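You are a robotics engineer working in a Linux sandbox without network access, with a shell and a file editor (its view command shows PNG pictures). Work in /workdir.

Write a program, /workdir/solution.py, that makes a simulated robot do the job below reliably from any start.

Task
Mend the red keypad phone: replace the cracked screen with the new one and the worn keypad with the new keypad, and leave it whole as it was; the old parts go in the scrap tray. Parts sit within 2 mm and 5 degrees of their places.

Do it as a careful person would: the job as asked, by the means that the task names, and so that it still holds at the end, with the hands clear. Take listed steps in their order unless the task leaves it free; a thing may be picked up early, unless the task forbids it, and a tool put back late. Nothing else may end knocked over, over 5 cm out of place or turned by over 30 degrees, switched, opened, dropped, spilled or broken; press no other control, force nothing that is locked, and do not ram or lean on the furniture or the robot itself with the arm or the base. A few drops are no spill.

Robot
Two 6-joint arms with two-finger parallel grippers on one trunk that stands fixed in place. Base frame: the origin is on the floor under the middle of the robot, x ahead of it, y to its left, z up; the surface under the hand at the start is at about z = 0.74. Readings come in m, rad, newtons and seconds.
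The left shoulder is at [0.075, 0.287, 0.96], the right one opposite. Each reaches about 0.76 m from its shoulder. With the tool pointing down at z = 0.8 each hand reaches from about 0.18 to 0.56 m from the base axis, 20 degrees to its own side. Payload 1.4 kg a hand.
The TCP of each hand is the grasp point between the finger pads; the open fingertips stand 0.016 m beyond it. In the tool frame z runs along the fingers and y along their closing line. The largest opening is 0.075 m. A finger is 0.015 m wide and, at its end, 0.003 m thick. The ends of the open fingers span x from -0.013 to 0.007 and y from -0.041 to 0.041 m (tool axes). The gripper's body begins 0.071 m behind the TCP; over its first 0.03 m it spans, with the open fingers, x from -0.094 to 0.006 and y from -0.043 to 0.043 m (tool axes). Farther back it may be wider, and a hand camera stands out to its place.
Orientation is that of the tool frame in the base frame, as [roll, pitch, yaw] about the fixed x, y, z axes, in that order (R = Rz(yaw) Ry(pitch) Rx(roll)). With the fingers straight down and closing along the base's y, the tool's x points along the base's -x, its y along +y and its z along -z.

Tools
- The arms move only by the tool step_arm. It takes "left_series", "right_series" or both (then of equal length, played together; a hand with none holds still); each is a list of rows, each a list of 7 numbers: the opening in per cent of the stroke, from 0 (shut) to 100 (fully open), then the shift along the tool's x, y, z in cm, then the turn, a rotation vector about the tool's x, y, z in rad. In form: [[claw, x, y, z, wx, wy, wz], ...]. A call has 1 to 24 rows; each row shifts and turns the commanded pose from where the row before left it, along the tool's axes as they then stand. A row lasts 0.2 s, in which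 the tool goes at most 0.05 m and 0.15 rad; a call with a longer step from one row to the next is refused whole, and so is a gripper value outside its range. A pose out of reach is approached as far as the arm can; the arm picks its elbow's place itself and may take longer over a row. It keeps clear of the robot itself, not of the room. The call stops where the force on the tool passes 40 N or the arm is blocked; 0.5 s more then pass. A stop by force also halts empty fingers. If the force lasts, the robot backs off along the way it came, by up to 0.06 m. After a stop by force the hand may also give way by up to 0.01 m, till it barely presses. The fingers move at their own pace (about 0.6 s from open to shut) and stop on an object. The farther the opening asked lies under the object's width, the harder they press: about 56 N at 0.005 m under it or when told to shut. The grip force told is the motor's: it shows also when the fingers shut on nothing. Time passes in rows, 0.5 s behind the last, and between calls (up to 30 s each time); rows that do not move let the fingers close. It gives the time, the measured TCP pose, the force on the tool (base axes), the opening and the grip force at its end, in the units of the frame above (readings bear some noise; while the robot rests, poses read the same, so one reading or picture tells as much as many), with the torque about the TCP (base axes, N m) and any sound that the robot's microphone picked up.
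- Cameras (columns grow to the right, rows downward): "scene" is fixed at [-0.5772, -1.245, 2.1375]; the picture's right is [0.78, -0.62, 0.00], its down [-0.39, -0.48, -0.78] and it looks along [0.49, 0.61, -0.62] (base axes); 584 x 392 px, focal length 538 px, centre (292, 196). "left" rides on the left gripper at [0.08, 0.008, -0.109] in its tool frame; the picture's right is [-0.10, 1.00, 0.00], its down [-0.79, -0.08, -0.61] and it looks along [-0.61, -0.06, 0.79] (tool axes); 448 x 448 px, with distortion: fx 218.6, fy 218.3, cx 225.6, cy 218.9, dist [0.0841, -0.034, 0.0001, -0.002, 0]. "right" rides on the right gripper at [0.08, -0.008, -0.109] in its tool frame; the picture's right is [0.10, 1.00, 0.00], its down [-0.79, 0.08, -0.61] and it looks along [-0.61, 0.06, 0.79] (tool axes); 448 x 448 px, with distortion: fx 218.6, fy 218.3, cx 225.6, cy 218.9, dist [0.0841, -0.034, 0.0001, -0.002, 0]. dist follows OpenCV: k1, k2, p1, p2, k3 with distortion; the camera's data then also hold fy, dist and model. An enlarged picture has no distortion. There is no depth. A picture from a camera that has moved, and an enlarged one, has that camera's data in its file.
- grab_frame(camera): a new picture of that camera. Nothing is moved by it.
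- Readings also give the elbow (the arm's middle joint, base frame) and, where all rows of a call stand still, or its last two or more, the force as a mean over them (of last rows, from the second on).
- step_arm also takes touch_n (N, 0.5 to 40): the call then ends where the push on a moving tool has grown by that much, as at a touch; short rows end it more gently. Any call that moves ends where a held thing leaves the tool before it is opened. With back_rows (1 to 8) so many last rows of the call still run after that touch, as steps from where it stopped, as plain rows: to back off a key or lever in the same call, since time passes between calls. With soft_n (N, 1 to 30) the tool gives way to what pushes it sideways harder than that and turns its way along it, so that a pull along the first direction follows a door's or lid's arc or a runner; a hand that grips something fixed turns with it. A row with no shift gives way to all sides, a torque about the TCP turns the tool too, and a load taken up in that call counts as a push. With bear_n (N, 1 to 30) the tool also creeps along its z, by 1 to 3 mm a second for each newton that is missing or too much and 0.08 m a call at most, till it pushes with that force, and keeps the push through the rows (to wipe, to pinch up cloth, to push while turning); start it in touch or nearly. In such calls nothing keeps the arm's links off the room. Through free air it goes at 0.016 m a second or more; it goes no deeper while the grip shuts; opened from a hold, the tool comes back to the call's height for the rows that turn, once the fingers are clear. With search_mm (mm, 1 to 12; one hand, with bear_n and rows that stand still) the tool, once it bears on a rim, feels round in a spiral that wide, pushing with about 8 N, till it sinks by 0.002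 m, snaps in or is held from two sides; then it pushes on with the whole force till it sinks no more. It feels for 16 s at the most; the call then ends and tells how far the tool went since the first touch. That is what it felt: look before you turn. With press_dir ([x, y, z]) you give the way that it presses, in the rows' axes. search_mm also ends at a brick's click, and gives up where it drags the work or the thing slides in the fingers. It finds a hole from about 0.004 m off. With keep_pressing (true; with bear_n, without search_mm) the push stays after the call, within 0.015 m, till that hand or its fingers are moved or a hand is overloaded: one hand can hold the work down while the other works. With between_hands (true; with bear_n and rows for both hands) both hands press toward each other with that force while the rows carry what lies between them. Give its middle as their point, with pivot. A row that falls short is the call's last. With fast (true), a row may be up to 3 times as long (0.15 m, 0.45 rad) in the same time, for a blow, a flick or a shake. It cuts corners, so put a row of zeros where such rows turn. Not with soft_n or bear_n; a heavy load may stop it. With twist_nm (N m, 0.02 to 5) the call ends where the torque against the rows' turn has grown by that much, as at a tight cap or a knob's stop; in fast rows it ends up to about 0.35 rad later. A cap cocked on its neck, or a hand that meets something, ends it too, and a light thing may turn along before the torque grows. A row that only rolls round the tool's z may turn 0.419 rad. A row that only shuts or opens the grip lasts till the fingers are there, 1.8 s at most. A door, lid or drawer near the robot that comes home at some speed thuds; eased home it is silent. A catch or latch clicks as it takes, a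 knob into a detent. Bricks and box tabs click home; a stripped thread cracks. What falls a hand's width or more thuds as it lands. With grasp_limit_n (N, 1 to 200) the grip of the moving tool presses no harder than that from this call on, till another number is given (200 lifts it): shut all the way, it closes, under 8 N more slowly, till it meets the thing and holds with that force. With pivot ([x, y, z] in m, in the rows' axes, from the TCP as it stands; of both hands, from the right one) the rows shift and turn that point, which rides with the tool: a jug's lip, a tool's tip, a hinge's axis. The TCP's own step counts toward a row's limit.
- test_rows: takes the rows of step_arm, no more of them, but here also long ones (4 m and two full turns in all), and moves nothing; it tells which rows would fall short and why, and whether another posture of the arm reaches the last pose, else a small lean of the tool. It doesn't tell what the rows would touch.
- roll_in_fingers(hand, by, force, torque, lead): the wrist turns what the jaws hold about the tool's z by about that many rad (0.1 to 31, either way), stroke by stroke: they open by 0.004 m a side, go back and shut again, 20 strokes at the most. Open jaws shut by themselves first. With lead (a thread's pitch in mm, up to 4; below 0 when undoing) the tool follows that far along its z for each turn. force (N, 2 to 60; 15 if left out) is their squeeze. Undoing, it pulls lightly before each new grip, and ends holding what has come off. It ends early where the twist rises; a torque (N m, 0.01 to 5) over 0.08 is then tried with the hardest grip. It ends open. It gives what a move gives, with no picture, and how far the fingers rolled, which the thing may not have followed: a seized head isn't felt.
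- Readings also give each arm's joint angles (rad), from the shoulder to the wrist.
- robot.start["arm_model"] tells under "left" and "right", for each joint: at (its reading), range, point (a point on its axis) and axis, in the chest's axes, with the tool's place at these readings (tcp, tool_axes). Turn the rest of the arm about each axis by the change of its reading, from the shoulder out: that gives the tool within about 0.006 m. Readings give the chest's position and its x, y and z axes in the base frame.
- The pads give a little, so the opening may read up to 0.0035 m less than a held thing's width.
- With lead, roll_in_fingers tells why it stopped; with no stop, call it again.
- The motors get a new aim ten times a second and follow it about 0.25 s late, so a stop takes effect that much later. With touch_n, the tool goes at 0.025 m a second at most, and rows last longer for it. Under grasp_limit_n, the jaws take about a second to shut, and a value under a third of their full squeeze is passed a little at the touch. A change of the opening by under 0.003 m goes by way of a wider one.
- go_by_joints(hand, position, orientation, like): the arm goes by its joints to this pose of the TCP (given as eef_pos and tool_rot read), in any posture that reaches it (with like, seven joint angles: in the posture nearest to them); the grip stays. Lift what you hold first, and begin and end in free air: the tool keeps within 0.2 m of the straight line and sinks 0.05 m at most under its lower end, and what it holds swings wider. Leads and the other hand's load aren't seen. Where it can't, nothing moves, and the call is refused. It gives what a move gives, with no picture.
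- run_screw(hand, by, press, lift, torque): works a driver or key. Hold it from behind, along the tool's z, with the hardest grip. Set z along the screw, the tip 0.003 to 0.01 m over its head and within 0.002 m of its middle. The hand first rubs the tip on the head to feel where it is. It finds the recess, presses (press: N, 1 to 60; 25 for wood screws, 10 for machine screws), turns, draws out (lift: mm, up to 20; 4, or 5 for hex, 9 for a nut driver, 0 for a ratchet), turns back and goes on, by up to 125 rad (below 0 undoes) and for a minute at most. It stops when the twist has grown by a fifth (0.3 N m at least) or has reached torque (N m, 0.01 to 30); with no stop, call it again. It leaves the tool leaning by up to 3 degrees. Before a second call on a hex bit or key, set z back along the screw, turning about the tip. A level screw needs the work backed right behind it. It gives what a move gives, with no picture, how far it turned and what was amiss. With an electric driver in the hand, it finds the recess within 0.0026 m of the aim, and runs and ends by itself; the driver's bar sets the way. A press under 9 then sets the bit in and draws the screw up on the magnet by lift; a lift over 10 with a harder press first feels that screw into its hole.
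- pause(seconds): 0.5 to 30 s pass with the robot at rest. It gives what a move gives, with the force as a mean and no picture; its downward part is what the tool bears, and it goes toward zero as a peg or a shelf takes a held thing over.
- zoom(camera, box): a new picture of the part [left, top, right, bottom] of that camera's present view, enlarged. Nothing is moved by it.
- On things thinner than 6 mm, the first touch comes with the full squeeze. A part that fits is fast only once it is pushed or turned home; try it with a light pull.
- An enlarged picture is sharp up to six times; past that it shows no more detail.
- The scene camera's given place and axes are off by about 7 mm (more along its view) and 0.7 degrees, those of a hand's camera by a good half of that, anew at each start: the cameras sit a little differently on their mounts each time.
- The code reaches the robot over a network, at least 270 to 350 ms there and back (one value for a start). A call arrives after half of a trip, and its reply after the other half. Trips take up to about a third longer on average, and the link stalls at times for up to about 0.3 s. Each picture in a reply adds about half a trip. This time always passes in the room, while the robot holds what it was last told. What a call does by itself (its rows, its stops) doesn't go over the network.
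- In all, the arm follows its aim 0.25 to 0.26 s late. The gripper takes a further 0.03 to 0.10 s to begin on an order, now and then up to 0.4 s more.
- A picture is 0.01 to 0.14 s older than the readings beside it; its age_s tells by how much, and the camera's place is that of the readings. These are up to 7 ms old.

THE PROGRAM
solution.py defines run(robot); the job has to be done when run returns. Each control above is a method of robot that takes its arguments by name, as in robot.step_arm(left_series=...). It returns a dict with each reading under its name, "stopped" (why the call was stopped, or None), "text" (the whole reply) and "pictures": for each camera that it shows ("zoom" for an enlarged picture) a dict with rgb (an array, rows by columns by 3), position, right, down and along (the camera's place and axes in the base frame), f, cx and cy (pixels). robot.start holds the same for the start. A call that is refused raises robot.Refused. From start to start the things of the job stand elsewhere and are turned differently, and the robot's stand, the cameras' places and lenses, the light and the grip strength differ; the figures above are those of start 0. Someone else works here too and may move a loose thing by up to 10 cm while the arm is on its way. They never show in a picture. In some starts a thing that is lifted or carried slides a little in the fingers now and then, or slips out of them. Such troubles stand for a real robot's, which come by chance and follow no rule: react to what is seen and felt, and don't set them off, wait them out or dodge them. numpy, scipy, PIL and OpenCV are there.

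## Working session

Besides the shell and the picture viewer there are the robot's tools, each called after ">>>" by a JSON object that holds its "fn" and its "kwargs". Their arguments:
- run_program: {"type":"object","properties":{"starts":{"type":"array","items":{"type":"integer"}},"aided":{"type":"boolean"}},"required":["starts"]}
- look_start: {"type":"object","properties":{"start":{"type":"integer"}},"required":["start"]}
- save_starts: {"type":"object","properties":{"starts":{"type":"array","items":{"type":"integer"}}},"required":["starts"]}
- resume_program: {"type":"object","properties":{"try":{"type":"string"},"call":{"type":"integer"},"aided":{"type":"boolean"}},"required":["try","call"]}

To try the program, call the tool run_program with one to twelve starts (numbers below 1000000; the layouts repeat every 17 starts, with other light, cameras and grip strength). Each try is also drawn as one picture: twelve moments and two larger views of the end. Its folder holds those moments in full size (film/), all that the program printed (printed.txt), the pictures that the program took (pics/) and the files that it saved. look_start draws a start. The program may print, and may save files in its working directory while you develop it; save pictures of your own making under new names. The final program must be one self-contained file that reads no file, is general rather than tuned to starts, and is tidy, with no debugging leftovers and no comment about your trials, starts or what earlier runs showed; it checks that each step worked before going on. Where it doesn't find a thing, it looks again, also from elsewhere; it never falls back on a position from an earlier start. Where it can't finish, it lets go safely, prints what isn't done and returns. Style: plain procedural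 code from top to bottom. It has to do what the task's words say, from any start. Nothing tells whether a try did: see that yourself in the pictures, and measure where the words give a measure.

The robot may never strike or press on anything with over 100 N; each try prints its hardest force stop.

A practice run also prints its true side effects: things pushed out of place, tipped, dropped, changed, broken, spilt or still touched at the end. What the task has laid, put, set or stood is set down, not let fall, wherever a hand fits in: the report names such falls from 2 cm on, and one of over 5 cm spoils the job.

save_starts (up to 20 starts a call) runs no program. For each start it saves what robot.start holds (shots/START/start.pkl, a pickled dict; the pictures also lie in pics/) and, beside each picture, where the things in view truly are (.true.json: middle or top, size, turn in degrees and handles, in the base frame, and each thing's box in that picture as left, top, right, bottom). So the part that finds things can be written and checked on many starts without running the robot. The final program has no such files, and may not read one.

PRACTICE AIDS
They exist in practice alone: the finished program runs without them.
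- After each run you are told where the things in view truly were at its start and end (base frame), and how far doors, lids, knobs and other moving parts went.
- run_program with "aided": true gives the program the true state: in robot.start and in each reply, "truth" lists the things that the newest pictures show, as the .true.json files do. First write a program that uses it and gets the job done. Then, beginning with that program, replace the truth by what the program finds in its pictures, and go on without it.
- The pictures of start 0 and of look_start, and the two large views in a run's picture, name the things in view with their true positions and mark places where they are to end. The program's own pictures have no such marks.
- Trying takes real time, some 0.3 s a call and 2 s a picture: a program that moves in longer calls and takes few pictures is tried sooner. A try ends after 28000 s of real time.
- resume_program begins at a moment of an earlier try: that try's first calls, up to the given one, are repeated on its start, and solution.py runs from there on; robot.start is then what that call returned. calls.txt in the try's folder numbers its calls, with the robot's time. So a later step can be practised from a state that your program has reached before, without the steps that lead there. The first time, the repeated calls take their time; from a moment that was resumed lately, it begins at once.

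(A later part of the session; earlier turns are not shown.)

>>> {"fn": "run_program", "kwargs": {"starts": [54,56,66,64,65,67,68,70], "aided": true}}

```text
start 54: the program ran to its end; ended at 606 s after 311 calls; force stops 0; side effects: none; picture: runs/027_start54/film.png
truly, at the start (base frame, m): new screen middle [0.436, -0.145, 0.755], turned -77.0 degrees; new keypad middle [0.35, -0.165, 0.757], turned -77.0 degrees; keypad phone body middle [0.355, 0.06, 0.766], turned -90.0 degrees; red front cover middle [0.355, 0.06, 0.773], turned -90.0 degrees; cracked screen middle [0.381, 0.06, 0.772], turned -90.0 degrees; worn keypad middle [0.33, 0.06, 0.773], turned -90.0 degrees; mend scrap top [0.342, 0.339, 0.744], turned -72.0 degrees; phone vice middle [0.355, 0.06, 0.753], turned -90.0 degrees; scrap tray middle [0.342, 0.339, 0.752], turned -72.0 degrees; spares board middle [0.389, -0.156, 0.746], turned -77.0 degrees; leaflet middle [0.668, 0.022, 0.873], turned -93.0 degrees; green cloth middle [0.615, 0.388, 0.757], its own corners [[0.62, 0.496, 0.741], [0.656, 0.374, 0.748], [0.607, 0.335, 0.783], [0.536, 0.471, 0.741]], 35% lying open
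truly, at the end (base frame, m): new screen middle [0.381, 0.06, 0.772], turned -90.0 degrees; new keypad middle [0.329, 0.06, 0.773], turned -90.0 degrees; keypad phone body middle [0.355, 0.06, 0.766], turned -90.0 degrees; red front cover middle [0.355, 0.06, 0.773], turned -90.0 degrees; cracked screen middle [0.303, 0.328, 0.746], turned -72.0 degrees; worn keypad middle [0.359, 0.344, 0.748], turned -71.0 degrees; mend scrap top [0.342, 0.339, 0.744], turned -72.0 degrees; scrap tray middle [0.342, 0.339, 0.752], turned -72.0 degrees; spares board middle [0.389, -0.156, 0.746], turned -77.0 degrees; phone vice middle [0.355, 0.06, 0.753], turned -90.0 degrees; green cloth middle [0.615, 0.388, 0.757], its own corners [[0.62, 0.496, 0.741], [0.656, 0.374, 0.748], [0.607, 0.335, 0.783], [0.536, 0.471, 0.741]], 35% lying open; orange cloth middle [0.619, -0.271, 0.757], its own corners [[0.602, -0.298, 0.741], [0.632, -0.361, 0.741], [0.639, -0.332, 0.767], [0.612, -0.285, 0.8]], 16% lying open
INJECT scrap worn keypad [-30.0, 49.0, 47.0]
Trying again: the worn keypad is not in the fingers
INJECT fit_in new keypad [1.0, -197.0, 44.0]
Trying again: the new keypad is not in the fingers
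INJECT close_up [-9.0, 76.0, 45.0]
Trying again: the cover is not in the fingers
The phone is mended.

start 56: the program ran to its end; ended at 506 s after 261 calls; force stops 0; side effects: none; picture: runs/027_start56/film.png
truly, at the start (base frame, m): new screen middle [0.344, -0.306, 0.755], turned -124.0 degrees; new keypad middle [0.271, -0.257, 0.757], turned -124.0 degrees; keypad phone body middle [0.355, -0.04, 0.766], turned -90.0 degrees; red front cover middle [0.355, -0.04, 0.773], turned -90.0 degrees; cracked screen middle [0.38, -0.04, 0.772], turned -90.0 degrees; worn keypad middle [0.329, -0.04, 0.773], turned -90.0 degrees; mend scrap top [0.36, 0.25, 0.744], turned -110.0 degrees; spares board middle [0.304, -0.279, 0.746], turned -124.0 degrees; phone vice middle [0.355, -0.04, 0.753], turned -90.0 degrees; scrap tray middle [0.36, 0.25, 0.752], turned -110.0 degrees; leaflet middle [0.626, -0.052, 0.873], turned -100.0 degrees; orange cloth middle [0.619, -0.371, 0.757], its own corners [[0.601, -0.398, 0.741], [0.632, -0.461, 0.741], [0.639, -0.432, 0.767], [0.612, -0.385, 0.8]], 16% lying open
truly, at the end (base frame, m): new screen middle [0.38, -0.04, 0.772], turned -90.0 degrees; new keypad middle [0.329, -0.04, 0.773], turned -90.0 degrees; keypad phone body middle [0.355, -0.04, 0.766], turned -90.0 degrees; red front cover middle [0.355, -0.04, 0.773], turned -90.0 degrees; cracked screen middle [0.319, 0.266, 0.746], turned -111.0 degrees; worn keypad middle [0.376, 0.248, 0.748], turned -110.0 degrees; mend scrap top [0.36, 0.25, 0.744], turned -110.0 degrees; spares board middle [0.304, -0.279, 0.746], turned -124.0 degrees; scrap tray middle [0.36, 0.25, 0.752], turned -110.0 degrees; phone vice middle [0.355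, -0.04, 0.753], turned -90.0 degrees; green cloth middle [0.615, 0.288, 0.757], its own corners [[0.62, 0.396, 0.741], [0.656, 0.274, 0.748], [0.607, 0.235, 0.783], [0.536, 0.371, 0.741]], 35% lying open; orange cloth middle [0.619, -0.371, 0.757], its own corners [[0.601, -0.398, 0.741], [0.632, -0.461, 0.741], [0.639, -0.432, 0.767], [0.612, -0.385, 0.8]], 16% lying open
INJECT scrap worn keypad [-26.0, 119.0, 44.0]
Trying again: the worn keypad is not in the fingers
INJECT fit_in new screen [-9.0, -194.0, 45.0]
Trying again: the new screen is not in the fingers
INJECT fit_in new keypad [-90.0, -210.0, 44.0]
Trying again: the new keypad is not in the fingers
The phone is mended.

start 66: the program ran to its end; ended at 1438 s after 468 calls; force stops 0; side effects: none; picture: runs/027_start66/film.png
truly, at the start (base frame, m): new screen middle [0.36, -0.285, 0.755], turned -98.0 degrees; new keypad middle [0.273, -0.273, 0.757], turned -98.0 degrees; keypad phone body middle [0.355, -0.04, 0.766], turned -90.0 degrees; red front cover middle [0.355, -0.04, 0.773], turned -90.0 degrees; cracked screen middle [0.38, -0.04, 0.772], turned -90.0 degrees; worn keypad middle [0.329, -0.04, 0.773], turned -90.0 degrees; mend scrap top [0.356, 0.276, 0.744], turned -120.0 degrees; spares board middle [0.313, -0.279, 0.746], turned -98.0 degrees; phone vice middle [0.355, -0.04, 0.753], turned -90.0 degrees; scrap tray middle [0.356, 0.276, 0.752], turned -120.0 degrees; leaflet middle [0.663, -0.064, 0.873], turned -89.0 degrees; orange cloth middle [0.619, -0.371, 0.757], its own corners [[0.601, -0.398, 0.741], [0.632, -0.461, 0.741], [0.639, -0.432, 0.767], [0.612, -0.385, 0.8]], 16% lying open; green cloth middle [0.615, 0.288, 0.757], its own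 corners [[0.62, 0.396, 0.741], [0.656, 0.274, 0.748], [0.607, 0.235, 0.783], [0.536, 0.371, 0.741]], 35% lying open
truly, at the end (base frame, m): new screen middle [0.38, -0.04, 0.772], turned -90.0 degrees; new keypad middle [0.329, -0.04, 0.773], turned -90.0 degrees; keypad phone body middle [0.355, -0.04, 0.766], turned -90.0 degrees; red front cover middle [0.355, -0.04, 0.773], turned -90.0 degrees; cracked screen middle [0.319, 0.296, 0.746], turned -120.0 degrees; worn keypad middle [0.37, 0.261, 0.748], turned -120.0 degrees; mend scrap top [0.356, 0.276, 0.744], turned -120.0 degrees; spares board middle [0.313, -0.279, 0.746], turned -98.0 degrees; scrap tray middle [0.356, 0.276, 0.752], turned -120.0 degrees; phone vice middle [0.355, -0.04, 0.753], turned -90.0 degrees; green cloth middle [0.615, 0.288, 0.757], its own corners [[0.62, 0.396, 0.741], [0.656, 0.274, 0.748], [0.607, 0.235, 0.783], [0.536, 0.371, 0.741]], 35% lying open; orange cloth middle [0.619, -0.371, 0.757], its own corners [[0.601, -0.398, 0.741], [0.632, -0.461, 0.741], [0.639, -0.432, 0.767], [0.612, -0.385, 0.8]], 16% lying open
INJECT scrap worn keypad [-32.0, 55.0, 45.0]
Trying again: the worn keypad is not in the fingers
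INJECT scrap cracked screen [27.0, 1.0, 48.0]
Trying again: the cracked screen is not in the fingers
INJECT fit_in new screen [26.0, -17.0, 45.0]
Trying again: the new screen is not in the fingers
INJECT close_up [-6.0, 77.0, 44.0]
Trying again: the cover is not in the fingers
The phone is mended.

start 64: the program ran to its end; ended at 469 s after 236 calls; force stops 0; side effects: none; picture: runs/027_start64/film.png
truly, at the start (base frame, m): new screen middle [0.407, -0.269, 0.755], turned -80.0 degrees; new keypad middle [0.32, -0.284, 0.757], turned -80.0 degrees; keypad phone body middle [0.355, -0.04, 0.766], turned -90.0 degrees; red front cover middle [0.355, -0.04, 0.773], turned -90.0 degrees; cracked screen middle [0.38, -0.04, 0.772], turned -90.0 degrees; worn keypad middle [0.329, -0.04, 0.773], turned -90.0 degrees; mend scrap top [0.341, 0.273, 0.744], turned -107.0 degrees; spares board middle [0.359, -0.277, 0.746], turned -80.0 degrees; phone vice middle [0.355, -0.04, 0.753], turned -90.0 degrees; scrap tray middle [0.341, 0.273, 0.752], turned -107.0 degrees; leaflet middle [0.618, -0.063, 0.873], turned -95.0 degrees; orange cloth middle [0.619, -0.371, 0.757], its own corners [[0.601, -0.398, 0.741], [0.632, -0.461, 0.741], [0.639, -0.432, 0.767], [0.612, -0.385, 0.8]], 16% lying open
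truly, at the end (base frame, m): new screen middle [0.38, -0.04, 0.772], turned -90.0 degrees; new keypad middle [0.329, -0.04, 0.773], turned -90.0 degrees; keypad phone body middle [0.355, -0.04, 0.766], turned -90.0 degrees; red front cover middle [0.355, -0.04, 0.773], turned -90.0 degrees; cracked screen middle [0.301, 0.287, 0.746], turned -107.0 degrees; worn keypad middle [0.358, 0.274, 0.748], turned -107.0 degrees; mend scrap top [0.341, 0.273, 0.744], turned -107.0 degrees; scrap tray middle [0.341, 0.273, 0.752], turned -107.0 degrees; spares board middle [0.359, -0.277, 0.746], turned -80.0 degrees; phone vice middle [0.355, -0.04, 0.753], turned -90.0 degrees; green cloth middle [0.615, 0.288, 0.757], its own corners [[0.62, 0.396, 0.741], [0.656, 0.274, 0.748], [0.607, 0.235, 0.783], [0.536, 0.371, 0.741]], 35% lying open; orange cloth middle [0.619, -0.371, 0.757], its own corners [[0.601, -0.398, 0.741], [0.632, -0.461, 0.741], [0.639, -0.432, 0.767], [0.612, -0.385, 0.8]], 16% lying open; leaflet middle [0.618, -0.063, 0.873], turned -95.0 degrees
INJECT park cover [1.0, 29.0, 44.0]
Trying again: the cover is not in the fingers
INJECT fit_in new keypad [-35.0, -254.0, 46.0]
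Trying again: the new keypad is not in the fingers
The phone is mended.

start 65: the program ran to its end; ended at 942 s after 385 calls; force stops 0; side effects: none; picture: runs/027_start65/film.png
truly, at the start (base frame, m): new screen middle [0.346, -0.266, 0.755], turned -60.0 degrees; new keypad middle [0.27, -0.311, 0.757], turned -60.0 degrees; keypad phone body middle [0.355, -0.04, 0.766], turned -90.0 degrees; red front cover middle [0.355, -0.04, 0.773], turned -90.0 degrees; cracked screen middle [0.38, -0.04, 0.772], turned -90.0 degrees; worn keypad middle [0.329, -0.04, 0.773], turned -90.0 degrees; mend scrap top [0.358, 0.23, 0.744], turned -85.0 degrees; spares board middle [0.305, -0.29, 0.746], turned -60.0 degrees; phone vice middle [0.355, -0.04, 0.753], turned -90.0 degrees; scrap tray middle [0.358, 0.23, 0.752], turned -85.0 degrees; leaflet middle [0.602, -0.06, 0.873], turned -92.0 degrees; orange cloth middle [0.619, -0.371, 0.757], its own corners [[0.601, -0.398, 0.741], [0.632, -0.461, 0.741], [0.639, -0.432, 0.767], [0.612, -0.385, 0.8]], 16% lying open; green cloth middle [0.615, 0.288, 0.757], its own corners [[0.62, 0.396, 0.741], [0.656, 0.274, 0.748], [0.607, 0.235, 0.783], [0.536, 0.371, 0.741]], 35% lying open
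truly, at the end (base frame, m): new screen middle [0.38, -0.04, 0.772], turned -90.0 degrees; new keypad middle [0.329, -0.04, 0.773], turned -90.0 degrees; keypad phone body middle [0.355, -0.04, 0.766], turned -90.0 degrees; red front cover middle [0.355, -0.04, 0.773], turned -90.0 degrees; cracked screen middle [0.312, 0.229, 0.746], turned -85.0 degrees; worn keypad middle [0.377, 0.23, 0.748], turned -85.0 degrees; mend scrap top [0.358, 0.23, 0.744], turned -85.0 degrees; spares board middle [0.305, -0.29, 0.746], turned -59.0 degrees; scrap tray middle [0.358, 0.23, 0.752], turned -85.0 degrees; phone vice middle [0.355, -0.04, 0.753], turned -90.0 degrees; green cloth middle [0.615, 0.288, 0.757], its own corners [[0.62, 0.396, 0.741], [0.656, 0.274, 0.748], [0.607, 0.235, 0.783], [0.536, 0.371, 0.741]], 35% lying open; orange cloth middle [0.619, -0.371, 0.757], its own corners [[0.601, -0.398, 0.741], [0.632, -0.461, 0.741], [0.639, -0.432, 0.767], [0.612, -0.385, 0.8]], 16% lying open; leaflet middle [0.602, -0.06, 0.873], turned -92.0 degrees
INJECT park cover [0.0, 2.0, 45.0]
Trying again: the cover is not in the fingers
INJECT scrap worn keypad [-30.0, 25.0, 43.0]
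Trying again: the worn keypad is not in the fingers
INJECT scrap cracked screen [26.0, 2.0, 45.0]
Trying again: the cracked screen is not in the fingers
INJECT fit_in new screen [7.0, -195.0, 45.0]
Trying again: the new screen is not in the fingers
INJECT fit_in new keypad [-45.0, -124.0, 44.0]
Trying again: the new keypad is not in the fingers
INJECT close_up [-5.0, 66.0, 44.0]
Trying again: the cover is not in the fingers
The phone is mended.

start 67: the program ran to its end; ended at 715 s after 381 calls; force stops 0; side effects: none; picture: runs/027_start67/film.png
truly, at the start (base frame, m): new screen middle [0.521, -0.201, 0.755], turned -61.0 degrees; new keypad middle [0.445, -0.244, 0.757], turned -61.0 degrees; keypad phone body middle [0.455, 0.01, 0.766], turned -90.0 degrees; red front cover middle [0.455, 0.01, 0.773], turned -90.0 degrees; cracked screen middle [0.481, 0.01, 0.772], turned -90.0 degrees; worn keypad middle [0.43, 0.01, 0.773], turned -90.0 degrees; mend scrap top [0.45, 0.314, 0.744], turned -94.0 degrees; phone vice middle [0.455, 0.01, 0.753], turned -90.0 degrees; scrap tray middle [0.45, 0.314, 0.752], turned -94.0 degrees; spares board middle [0.48, -0.224, 0.746], turned -61.0 degrees
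truly, at the end (base frame, m): new screen middle [0.48, 0.01, 0.772], turned -90.0 degrees; new keypad middle [0.429, 0.01, 0.773], turned -90.0 degrees; keypad phone body middle [0.455, 0.01, 0.766], turned -90.0 degrees; red front cover middle [0.455, 0.01, 0.773], turned -90.0 degrees; cracked screen middle [0.413, 0.281, 0.746], turned -94.0 degrees; worn keypad middle [0.471, 0.313, 0.748], turned -94.0 degrees; mend scrap top [0.45, 0.314, 0.744], turned -94.0 degrees; scrap tray middle [0.45, 0.314, 0.752], turned -94.0 degrees; spares board middle [0.48, -0.224, 0.746], turned -61.0 degrees; phone vice middle [0.455, 0.01, 0.753], turned -90.0 degrees
INJECT park cover [2.0, 3.0, 46.0]
Trying again: the cover is not in the fingers
INJECT scrap cracked screen [-42.0, 257.0, 47.0]
Trying again: the cracked screen is not in the fingers
INJECT fit_in new screen [68.0, -170.0, 47.0]
Trying again: the new screen is not in the fingers
Trying again: the fingers do not get round the new screen
Trying again: the fingers do not get round the new screen
Trying again: the cover has moved
INJECT close_up [6.0, 13.0, 47.0]
Trying again: the cover is not in the fingers
The phone is mended.

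start 68: the program ran to its end; ended at 1137 s after 600 calls; force stops 0; side effects: none; picture: runs/027_start68/film.png
truly, at the start (base frame, m): new screen middle [0.494, -0.19, 0.755], turned -90.0 degrees; new keypad middle [0.406, -0.189, 0.757], turned -90.0 degrees; keypad phone body middle [0.405, 0.01, 0.766], turned -90.0 degrees; red front cover middle [0.405, 0.01, 0.773], turned -90.0 degrees; cracked screen middle [0.431, 0.01, 0.772], turned -90.0 degrees; worn keypad middle [0.38, 0.01, 0.773], turned -90.0 degrees; mend scrap top [0.393, 0.292, 0.744], turned -67.0 degrees; phone vice middle [0.405, 0.01, 0.753], turned -90.0 degrees; spares board middle [0.446, -0.189, 0.746], turned -90.0 degrees; scrap tray middle [0.393, 0.292, 0.752], turned -67.0 degrees; leaflet middle [0.738, 0.004, 0.873], turned -92.0 degrees
truly, at the end (base frame, m): new screen middle [0.267, 0.002, 0.742], turned -90.0 degrees; new keypad middle [0.406, -0.189, 0.757], turned -90.0 degrees; keypad phone body middle [0.405, 0.01, 0.766], turned -90.0 degrees; red front cover middle [0.391, 0.116, 0.744], turned -90.0 degrees; cracked screen middle [0.405, 0.308, 0.746], turned -67.0 degrees; worn keypad middle [0.356, 0.258, 0.748], turned -69.0 degrees; mend scrap top [0.39, 0.299, 0.744], turned -67.0 degrees; scrap tray middle [0.39, 0.299, 0.752], turned -67.0 degrees; spares board middle [0.446, -0.189, 0.746], turned -90.0 degrees; phone vice middle [0.405, 0.01, 0.753], turned -90.0 degrees; green cloth middle [0.665, 0.338, 0.757], its own corners [[0.67, 0.446, 0.741], [0.706, 0.324, 0.748], [0.657, 0.285, 0.783], [0.586, 0.421, 0.741]], 35% lying open; orange cloth middle [0.669, -0.321, 0.757], its own corners [[0.651, -0.348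, 0.741], [0.682, -0.411, 0.741], [0.689, -0.382, 0.767], [0.662, -0.335, 0.8]], 16% lying open
INJECT scrap worn keypad [-37.0, 239.0, 44.0]
Trying again: the worn keypad is not in the fingers
INJECT fit_in new screen [76.0, -185.0, 44.0]
Trying again: the new screen is not in the fingers
Trying again: no hand can bring the new screen to its place
Trying again: no hand can bring the new screen to its place
Trying again: no hand can bring the new screen to its place
Trying again: no hand can bring the new screen to its place
Trying again: no hand can bring the new screen to its place
Trying again: no hand can bring the new screen to its place
Trying again: no hand can bring the new screen to its place
Not done: fit the new screen, fit the new keypad, click the cover on

start 70: the program ran to its end; ended at 529 s after 279 calls; force stops 0; side effects: none; picture: runs/027_start70/film.png
truly, at the start (base frame, m): new screen middle [0.462, -0.196, 0.755], turned -59.0 degrees; new keypad middle [0.386, -0.242, 0.757], turned -59.0 degrees; keypad phone body middle [0.455, 0.01, 0.766], turned -90.0 degrees; red front cover middle [0.455, 0.01, 0.773], turned -90.0 degrees; cracked screen middle [0.481, 0.01, 0.772], turned -90.0 degrees; worn keypad middle [0.43, 0.01, 0.773], turned -90.0 degrees; mend scrap top [0.457, 0.285, 0.744], turned -81.0 degrees; spares board middle [0.421, -0.221, 0.746], turned -59.0 degrees; phone vice middle [0.455, 0.01, 0.753], turned -90.0 degrees; scrap tray middle [0.457, 0.285, 0.752], turned -81.0 degrees; leaflet middle [0.695, -0.007, 0.873], turned -88.0 degrees; orange cloth middle [0.719, -0.321, 0.757], its own corners [[0.701, -0.348, 0.741], [0.732, -0.411, 0.741], [0.739, -0.382, 0.767], [0.712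, -0.335, 0.8]], 16% lying open
truly, at the end (base frame, m): new screen middle [0.481, 0.01, 0.772], turned -90.0 degrees; new keypad middle [0.429, 0.01, 0.773], turned -90.0 degrees; keypad phone body middle [0.455, 0.01, 0.766], turned -90.0 degrees; red front cover middle [0.455, 0.01, 0.773], turned -90.0 degrees; cracked screen middle [0.416, 0.278, 0.746], turned -81.0 degrees; worn keypad middle [0.475, 0.289, 0.748], turned -80.0 degrees; mend scrap top [0.457, 0.285, 0.744], turned -81.0 degrees; spares board middle [0.421, -0.221, 0.746], turned -59.0 degrees; scrap tray middle [0.457, 0.285, 0.752], turned -81.0 degrees; phone vice middle [0.455, 0.01, 0.753], turned -90.0 degrees
INJECT park cover [2.0, 1.0, 46.0]
Trying again: the cover is not in the fingers
INJECT fit_in new screen [11.0, -206.0, 47.0]
Trying again: the new screen is not in the fingers
INJECT fit_in new keypad [-42.0, -123.0, 46.0]
Trying again: the new keypad is not in the fingers
INJECT close_up [-14.0, 104.0, 44.0]
Trying again: the cover is not in the fingers
The phone is mended.
```

```bash
cd /workdir && ./pr 027_start68 | grep -n choose | head -40; cat src/f_handle.py
```

```text
6:[16 42s] choose cover left False 10 0 -4.7 -6.0
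23:[34 76s] choose worn keypad left False 10 0 -4.0 -4.4
38:[54 112s] choose cracked screen left False 10 0 -2.9 -3.1
64:[85 188s] choose new screen right False 10 0 -5.8 -5.8
84:[111 234s] choose new screen right True 10 2 -2.5 -2.5
98:[131 302s] choose new screen left False 10 1 -3.7 -4.1
110:[148 340s] choose new screen left False 10 1 -5.7 -5.7
122:[163 367s] choose new screen left False 10 1 -5.6 -5.6
135:[181 400s] choose new screen left False 10 1 -5.6 -5.6
151:[200 431s] choose new screen left False 10 1 -5.7 -5.7
165:[217 462s] choose new screen left False 10 1 -5.7 -5.7
179:[234 492s] choose new screen left False 10 1 -5.6 -5.6
194:[254 528s] choose new screen left False 10 1 -5.7 -5.7
208:[271 557s] choose new screen left False 10 1 -5.7 -5.7
222:[288 588s] choose new screen left False 10 1 -5.6 -5.6
236:[305 618s] choose new screen left False 10 1 -5.7 -5.7
251:[325 654s] choose new screen left False 10 1 -5.7 -5.7
265:[342 683s] choose new screen left False 10 1 -5.6 -5.6
279:[359 712s] choose new screen left False 10 1 -5.7 -5.7
291:[374 740s] choose new screen left False 10 1 -5.7 -5.7
304:[392 772s] choose new screen left False 10 1 -5.7 -5.7
316:[407 798s] choose new screen left False 10 1 -5.7 -5.7
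328:[422 825s] choose new screen left False 10 1 -5.6 -5.6
340:[437 852s] choose new screen left False 10 1 -5.7 -5.7
355:[457 887s] choose new screen left False 10 1 -5.7 -5.7
369:[474 916s] choose new screen left False 10 1 -5.7 -5.7
381:[489 943s] choose new screen left False 10 1 -5.7 -5.7
395:[506 973s] choose new screen left False 10 1 -5.6 -5.6
412:[528 1010s] choose new screen left False 10 1 -5.7 -5.7
424:[543 1036s] choose new screen left False 10 1 -5.7 -5.7
436:[558 1063s] choose new screen left False 10 1 -5.7 -5.7
456:[581 1100s] choose new screen left False 10 1 -5.7 -5.7
# ---------------------------------------------------------------- taking up and setting down

FINGER_ROOM = 8 * MM  # the open fingers stand this far off a part
LEANS = (10, 15, 5, 20, 0, -5, 25, -10, 30, 35, -20, 40, -30)  # of the hand in degrees, the best first


def serves(hand, tool, nearer=0.0, farther=0.0):
    return all(reaches(hand, shift @ tool) for shift in (frame(farther, 0, 0.03), frame(-nearer, 0, 0)))


def overlap(job, name, pose, other):
    """The area that a part at this pose would share with another thing, seen from above."""
    shapes = [cv2.convexHull(np.float32(corners(place, *box_of(thing, 4))[:, :2] / MM))
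              for place, thing in ((pose, name), (job["places"][other], other))]
    return cv2.intersectConvexConvex(*shapes)[0]


def resting_places(job, name):
    """Free places near the vice where a part can lie for a while, those in line with the phone first."""
    spots = [(-10, 107), (-137, 0), (-115, 107), (-10, -100)] + [(-10, y) for y in range(140, 381, 60)]
    places = [job["places"]["vice"] @ frame(x * MM, y * MM, 0, yaw * DEG)
              for yaw in (0, 45, -45, 90, -90) for x, y in spots]
    return [place for place in places if place[0, 3] > TRUNK_EDGE[0] + 0.1
            and not any(overlap(job, name, place, other) > 0 for other in job["places"] if other != name)]


def hindrance(job, name, hold, grasp):
    """How deep the open fingers, or the view between them, would be in the table or in another thing.
    It counts for more where they close up a slope, and where grasps like this one have failed."""
    tool = job["places"][name] @ grasp
    spots = apply(tool, [(x * MM, side * (hold["width"] / 2 + y * MM), z * MM) for side in (1, -1) for y in (2, 7, 13)
                         for x, z in ((6, 15), (-6, 15), (-21, -1), (25, -1))])
    depths = [-6 * MM, TABLE_Z - spots[:, 2].min()]
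    for other in set(job["places"]) - job["lost"] - {name}:
        local = apply(inv(job["places"][other]), spots) / MM
        for low, high in VICE_BLOCKS if other == "vice" else [box_of(other)]:
            over = ((local > low) & (local < high))[:, :2].all(1)
            depths += list((high[2] - local[over, 2]) * MM)
    failures = sum(part == name and norm(gap(tried, grasp)) < 1 for part, tried in job["failed grasps"])
    return max(depths) + 0.02 * abs(tool[2, 1]) + 3.5 * MM * (hold["crosswise"] + failures)


def choose_grasp(job, name, goals):
    """The hand, the hold and the most upright unhindered grasp that serve where the part lies and at the first
    goal possible, or else at a resting place."""
    place, resting = job["places"][name], resting_places(job, name)
    leftward = sum(pose[1, 3] for pose in ([place] + goals + resting)[:2])
    hands = sorted(job["hands"], key=lambda hand: -side_sign(hand) * leftward)
    options = []
    for hold, lean, yaw, hand in itertools.product(THINGS[name]["holds"], LEANS, (0, np.pi), hands):
        grasp = hold["pose"] @ frame(yaw=yaw) @ stance(np.copysign(3 * MM, -lean - 1), 0, lean * DEG)
        spare = 0.01 if lean > 30 else 0.022
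        if serves(hand, place @ grasp, 0.01, spare):
            options.append((hindrance(job, name, hold, grasp), hand, hold, grasp, spare))
    least = min((option[0] for option in options), default=0)
    for limit, (rank, goal) in itertools.product((3 * MM, 8 * MM, np.inf), enumerate(goals + resting)):
        for depth, hand, hold, grasp, spare in options:
            suits = rank >= len(goals) or not hold["crosswise"]
            if suits and depth < least + limit and serves(hand, goal @ grasp, 0.01, spare):
                say('choose', name, hand['side'], hold['crosswise'], round(180 - tilt_of(grasp) / DEG), rank, round(depth * 1e3, 1), round(least * 1e3, 1))  # DEV
                return hand, hold, grasp
    raise RuntimeError("no hand can take the %s from where it lies" % name)


def check_hold(job, hand):
    name = hand["held"]
    job["places"][name] = hand["tool"] @ hand["load"]
    if abs(hand["opening"] - hand["hold"]["width"]) > 5 * MM:
        hand["held"] = None
        job["places"][name] = levelled(job["places"][name], TABLE_Z + 0.012)
        job["lost"].add(name)
        raise RuntimeError("the %s is not in the fingers" % name)


def approach(job, hand, name, grasp):
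    """Brings the open fingers round a part, with a new look at it after every move."""
    heel = frame(*HEEL)
    tolerance = np.array([1.8 * MM, 1.5 * MM, 0.8 * MM, 1.2 * DEG, 3 * DEG, 2 * DEG])
    make_room(job, hand)
    hand["grip"] = hand["hold"]["width"] + 2 * FINGER_ROOM
    travel(hand, raised(job["places"][name] @ grasp, 0.03), 0.06)
    if name in job["fitted"]:
        see_phone(job, hand)
    stalls = 0
    for height in [0.014, 0.0005] + [None] * 12:
        before = job["places"][name]
        goal = sight(job, hand, name) @ grasp
        miss = gap(goal @ heel, hand["tool"] @ heel)
        say('   miss', miss * 1e3)  # DEV
        stalls = stalls + 1 if miss[2] < -2.5 * MM and not height else 0
        if norm(gap(job["places"][name], before) / np.repeat([0.02 if height else 0.006, 0.25], 3)) > 1:
            raise RuntimeError("the %s has moved" % name)
        if height:
            move(hand, raised(goal, height), pace=0.012)
        elif (abs(miss) < tolerance).all():
            return
        elif stalls == 3:
            break
        else:
            nudge(hand, miss, apply(hand["tool"], HEEL), tolerance)
            tolerance *= 1.05
    raise RuntimeError("the fingers do not get round the %s" % name)


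def pick_up(job, name, goals):
    locate(job, name)
    hand, hold, grasp = choose_grasp(job, name, goals)
    hand["hold"] = hold
    job["failed grasps"].append((name, grasp))  # until it has worked
    approach(job, hand, name, grasp)
    hand.update(held=name, load=inv(hand["tool"]) @ job["places"][name])
    set_grip(hand, 0, grasp_limit_n=30)
    check_hold(job, hand)
    job["fitted"].discard(name)
    move(hand, raised(hand["tool"], 0.016), pace=0.008)
    if tilt_of(job["places"][name]) > 10 * DEG:
        move(hand, levelled(job["places"][name], TABLE_Z + CARRY_HEIGHT) @ inv(hand["load"]), pace=0.012)
    check_hold(job, hand)
    see_held(hand)
    job["failed grasps"].clear()
    say('picked', name, hand['opening'])  # DEV


def carry(job, hand, pose):
    travel(hand, pose @ inv(hand["load"]), CARRY_HEIGHT)
    check_hold(job, hand)


def let_go(job, hand, rise):
    check_hold(job, hand)
    hand["held"] = None
    set_grip(hand, hand["hold"]["width"] + 2 * FINGER_ROOM)
    move(hand, raised(hand["tool"], rise), pace=0.012, free=False)


def set_down(job, hand, place):
    name = hand["held"]
    carry(job, hand, raised(place, 0.03))
    see_held(hand)
    move(hand, raised(place, -2 * MM) @ inv(hand["load"]), pace=0.008, free=False)
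    check_hold(job, hand)
    say('set down', name, gap(job["places"][name], place) * 1e3)  # DEV
    if job["places"][name][2, 3] > place[2, 3] + 0.01:
        job["lost"].add("tray")
        raise RuntimeError("something is in the way under the %s" % name)
    let_go(job, hand, 0.03)
    sight(job, hand, name)


def first_served(hand, goals):
    return next((goal for goal in goals if serves(hand, goal @ inv(hand["load"]))), None)


def lay_aside(job, hand):
    check_hold(job, hand)
    place = first_served(hand, resting_places(job, hand["held"]))
    if place is None:
        raise RuntimeError("there is no free place for the %s" % hand["held"])
    set_down(job, hand, place)


def take(job, name, goals):
    """Gets a part into a hand that can bring it to one of the goals, if need be by way of the mat."""
    for _ in range(4):
        if not holders(job):
            pick_up(job, name, goals)
        hand = holders(job)[0]
        check_hold(job, hand)
        goal = first_served(hand, goals)
        if goal is not None and hand["held"] == name and not hand["hold"]["crosswise"]:
            return hand, goal
        lay_aside(job, hand)
    raise RuntimeError("no hand can bring the %s to its place" % name)
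```

```bash
cd /workdir; wc -l src/*; cat build.sh
```

```text
   65 src/a_geom.py
  148 src/b_models.py
  220 src/c_vision.py
  267 src/d_arm.py
   63 src/dev.py
  199 src/e_find.py
  175 src/f_handle.py
  153 src/g_steps.py
   66 src/h_run.py
 1356 total
#!/bin/bash
# build.sh dev [main.py] | final
cd /workdir
if [ "$1" = final ]; then cat src/[a-h]_*.py | grep -v '# DEV$' > solution.py
else cat src/[a-h]_*.py $2 src/dev.py > solution.py; fi
python3 lint.py
```

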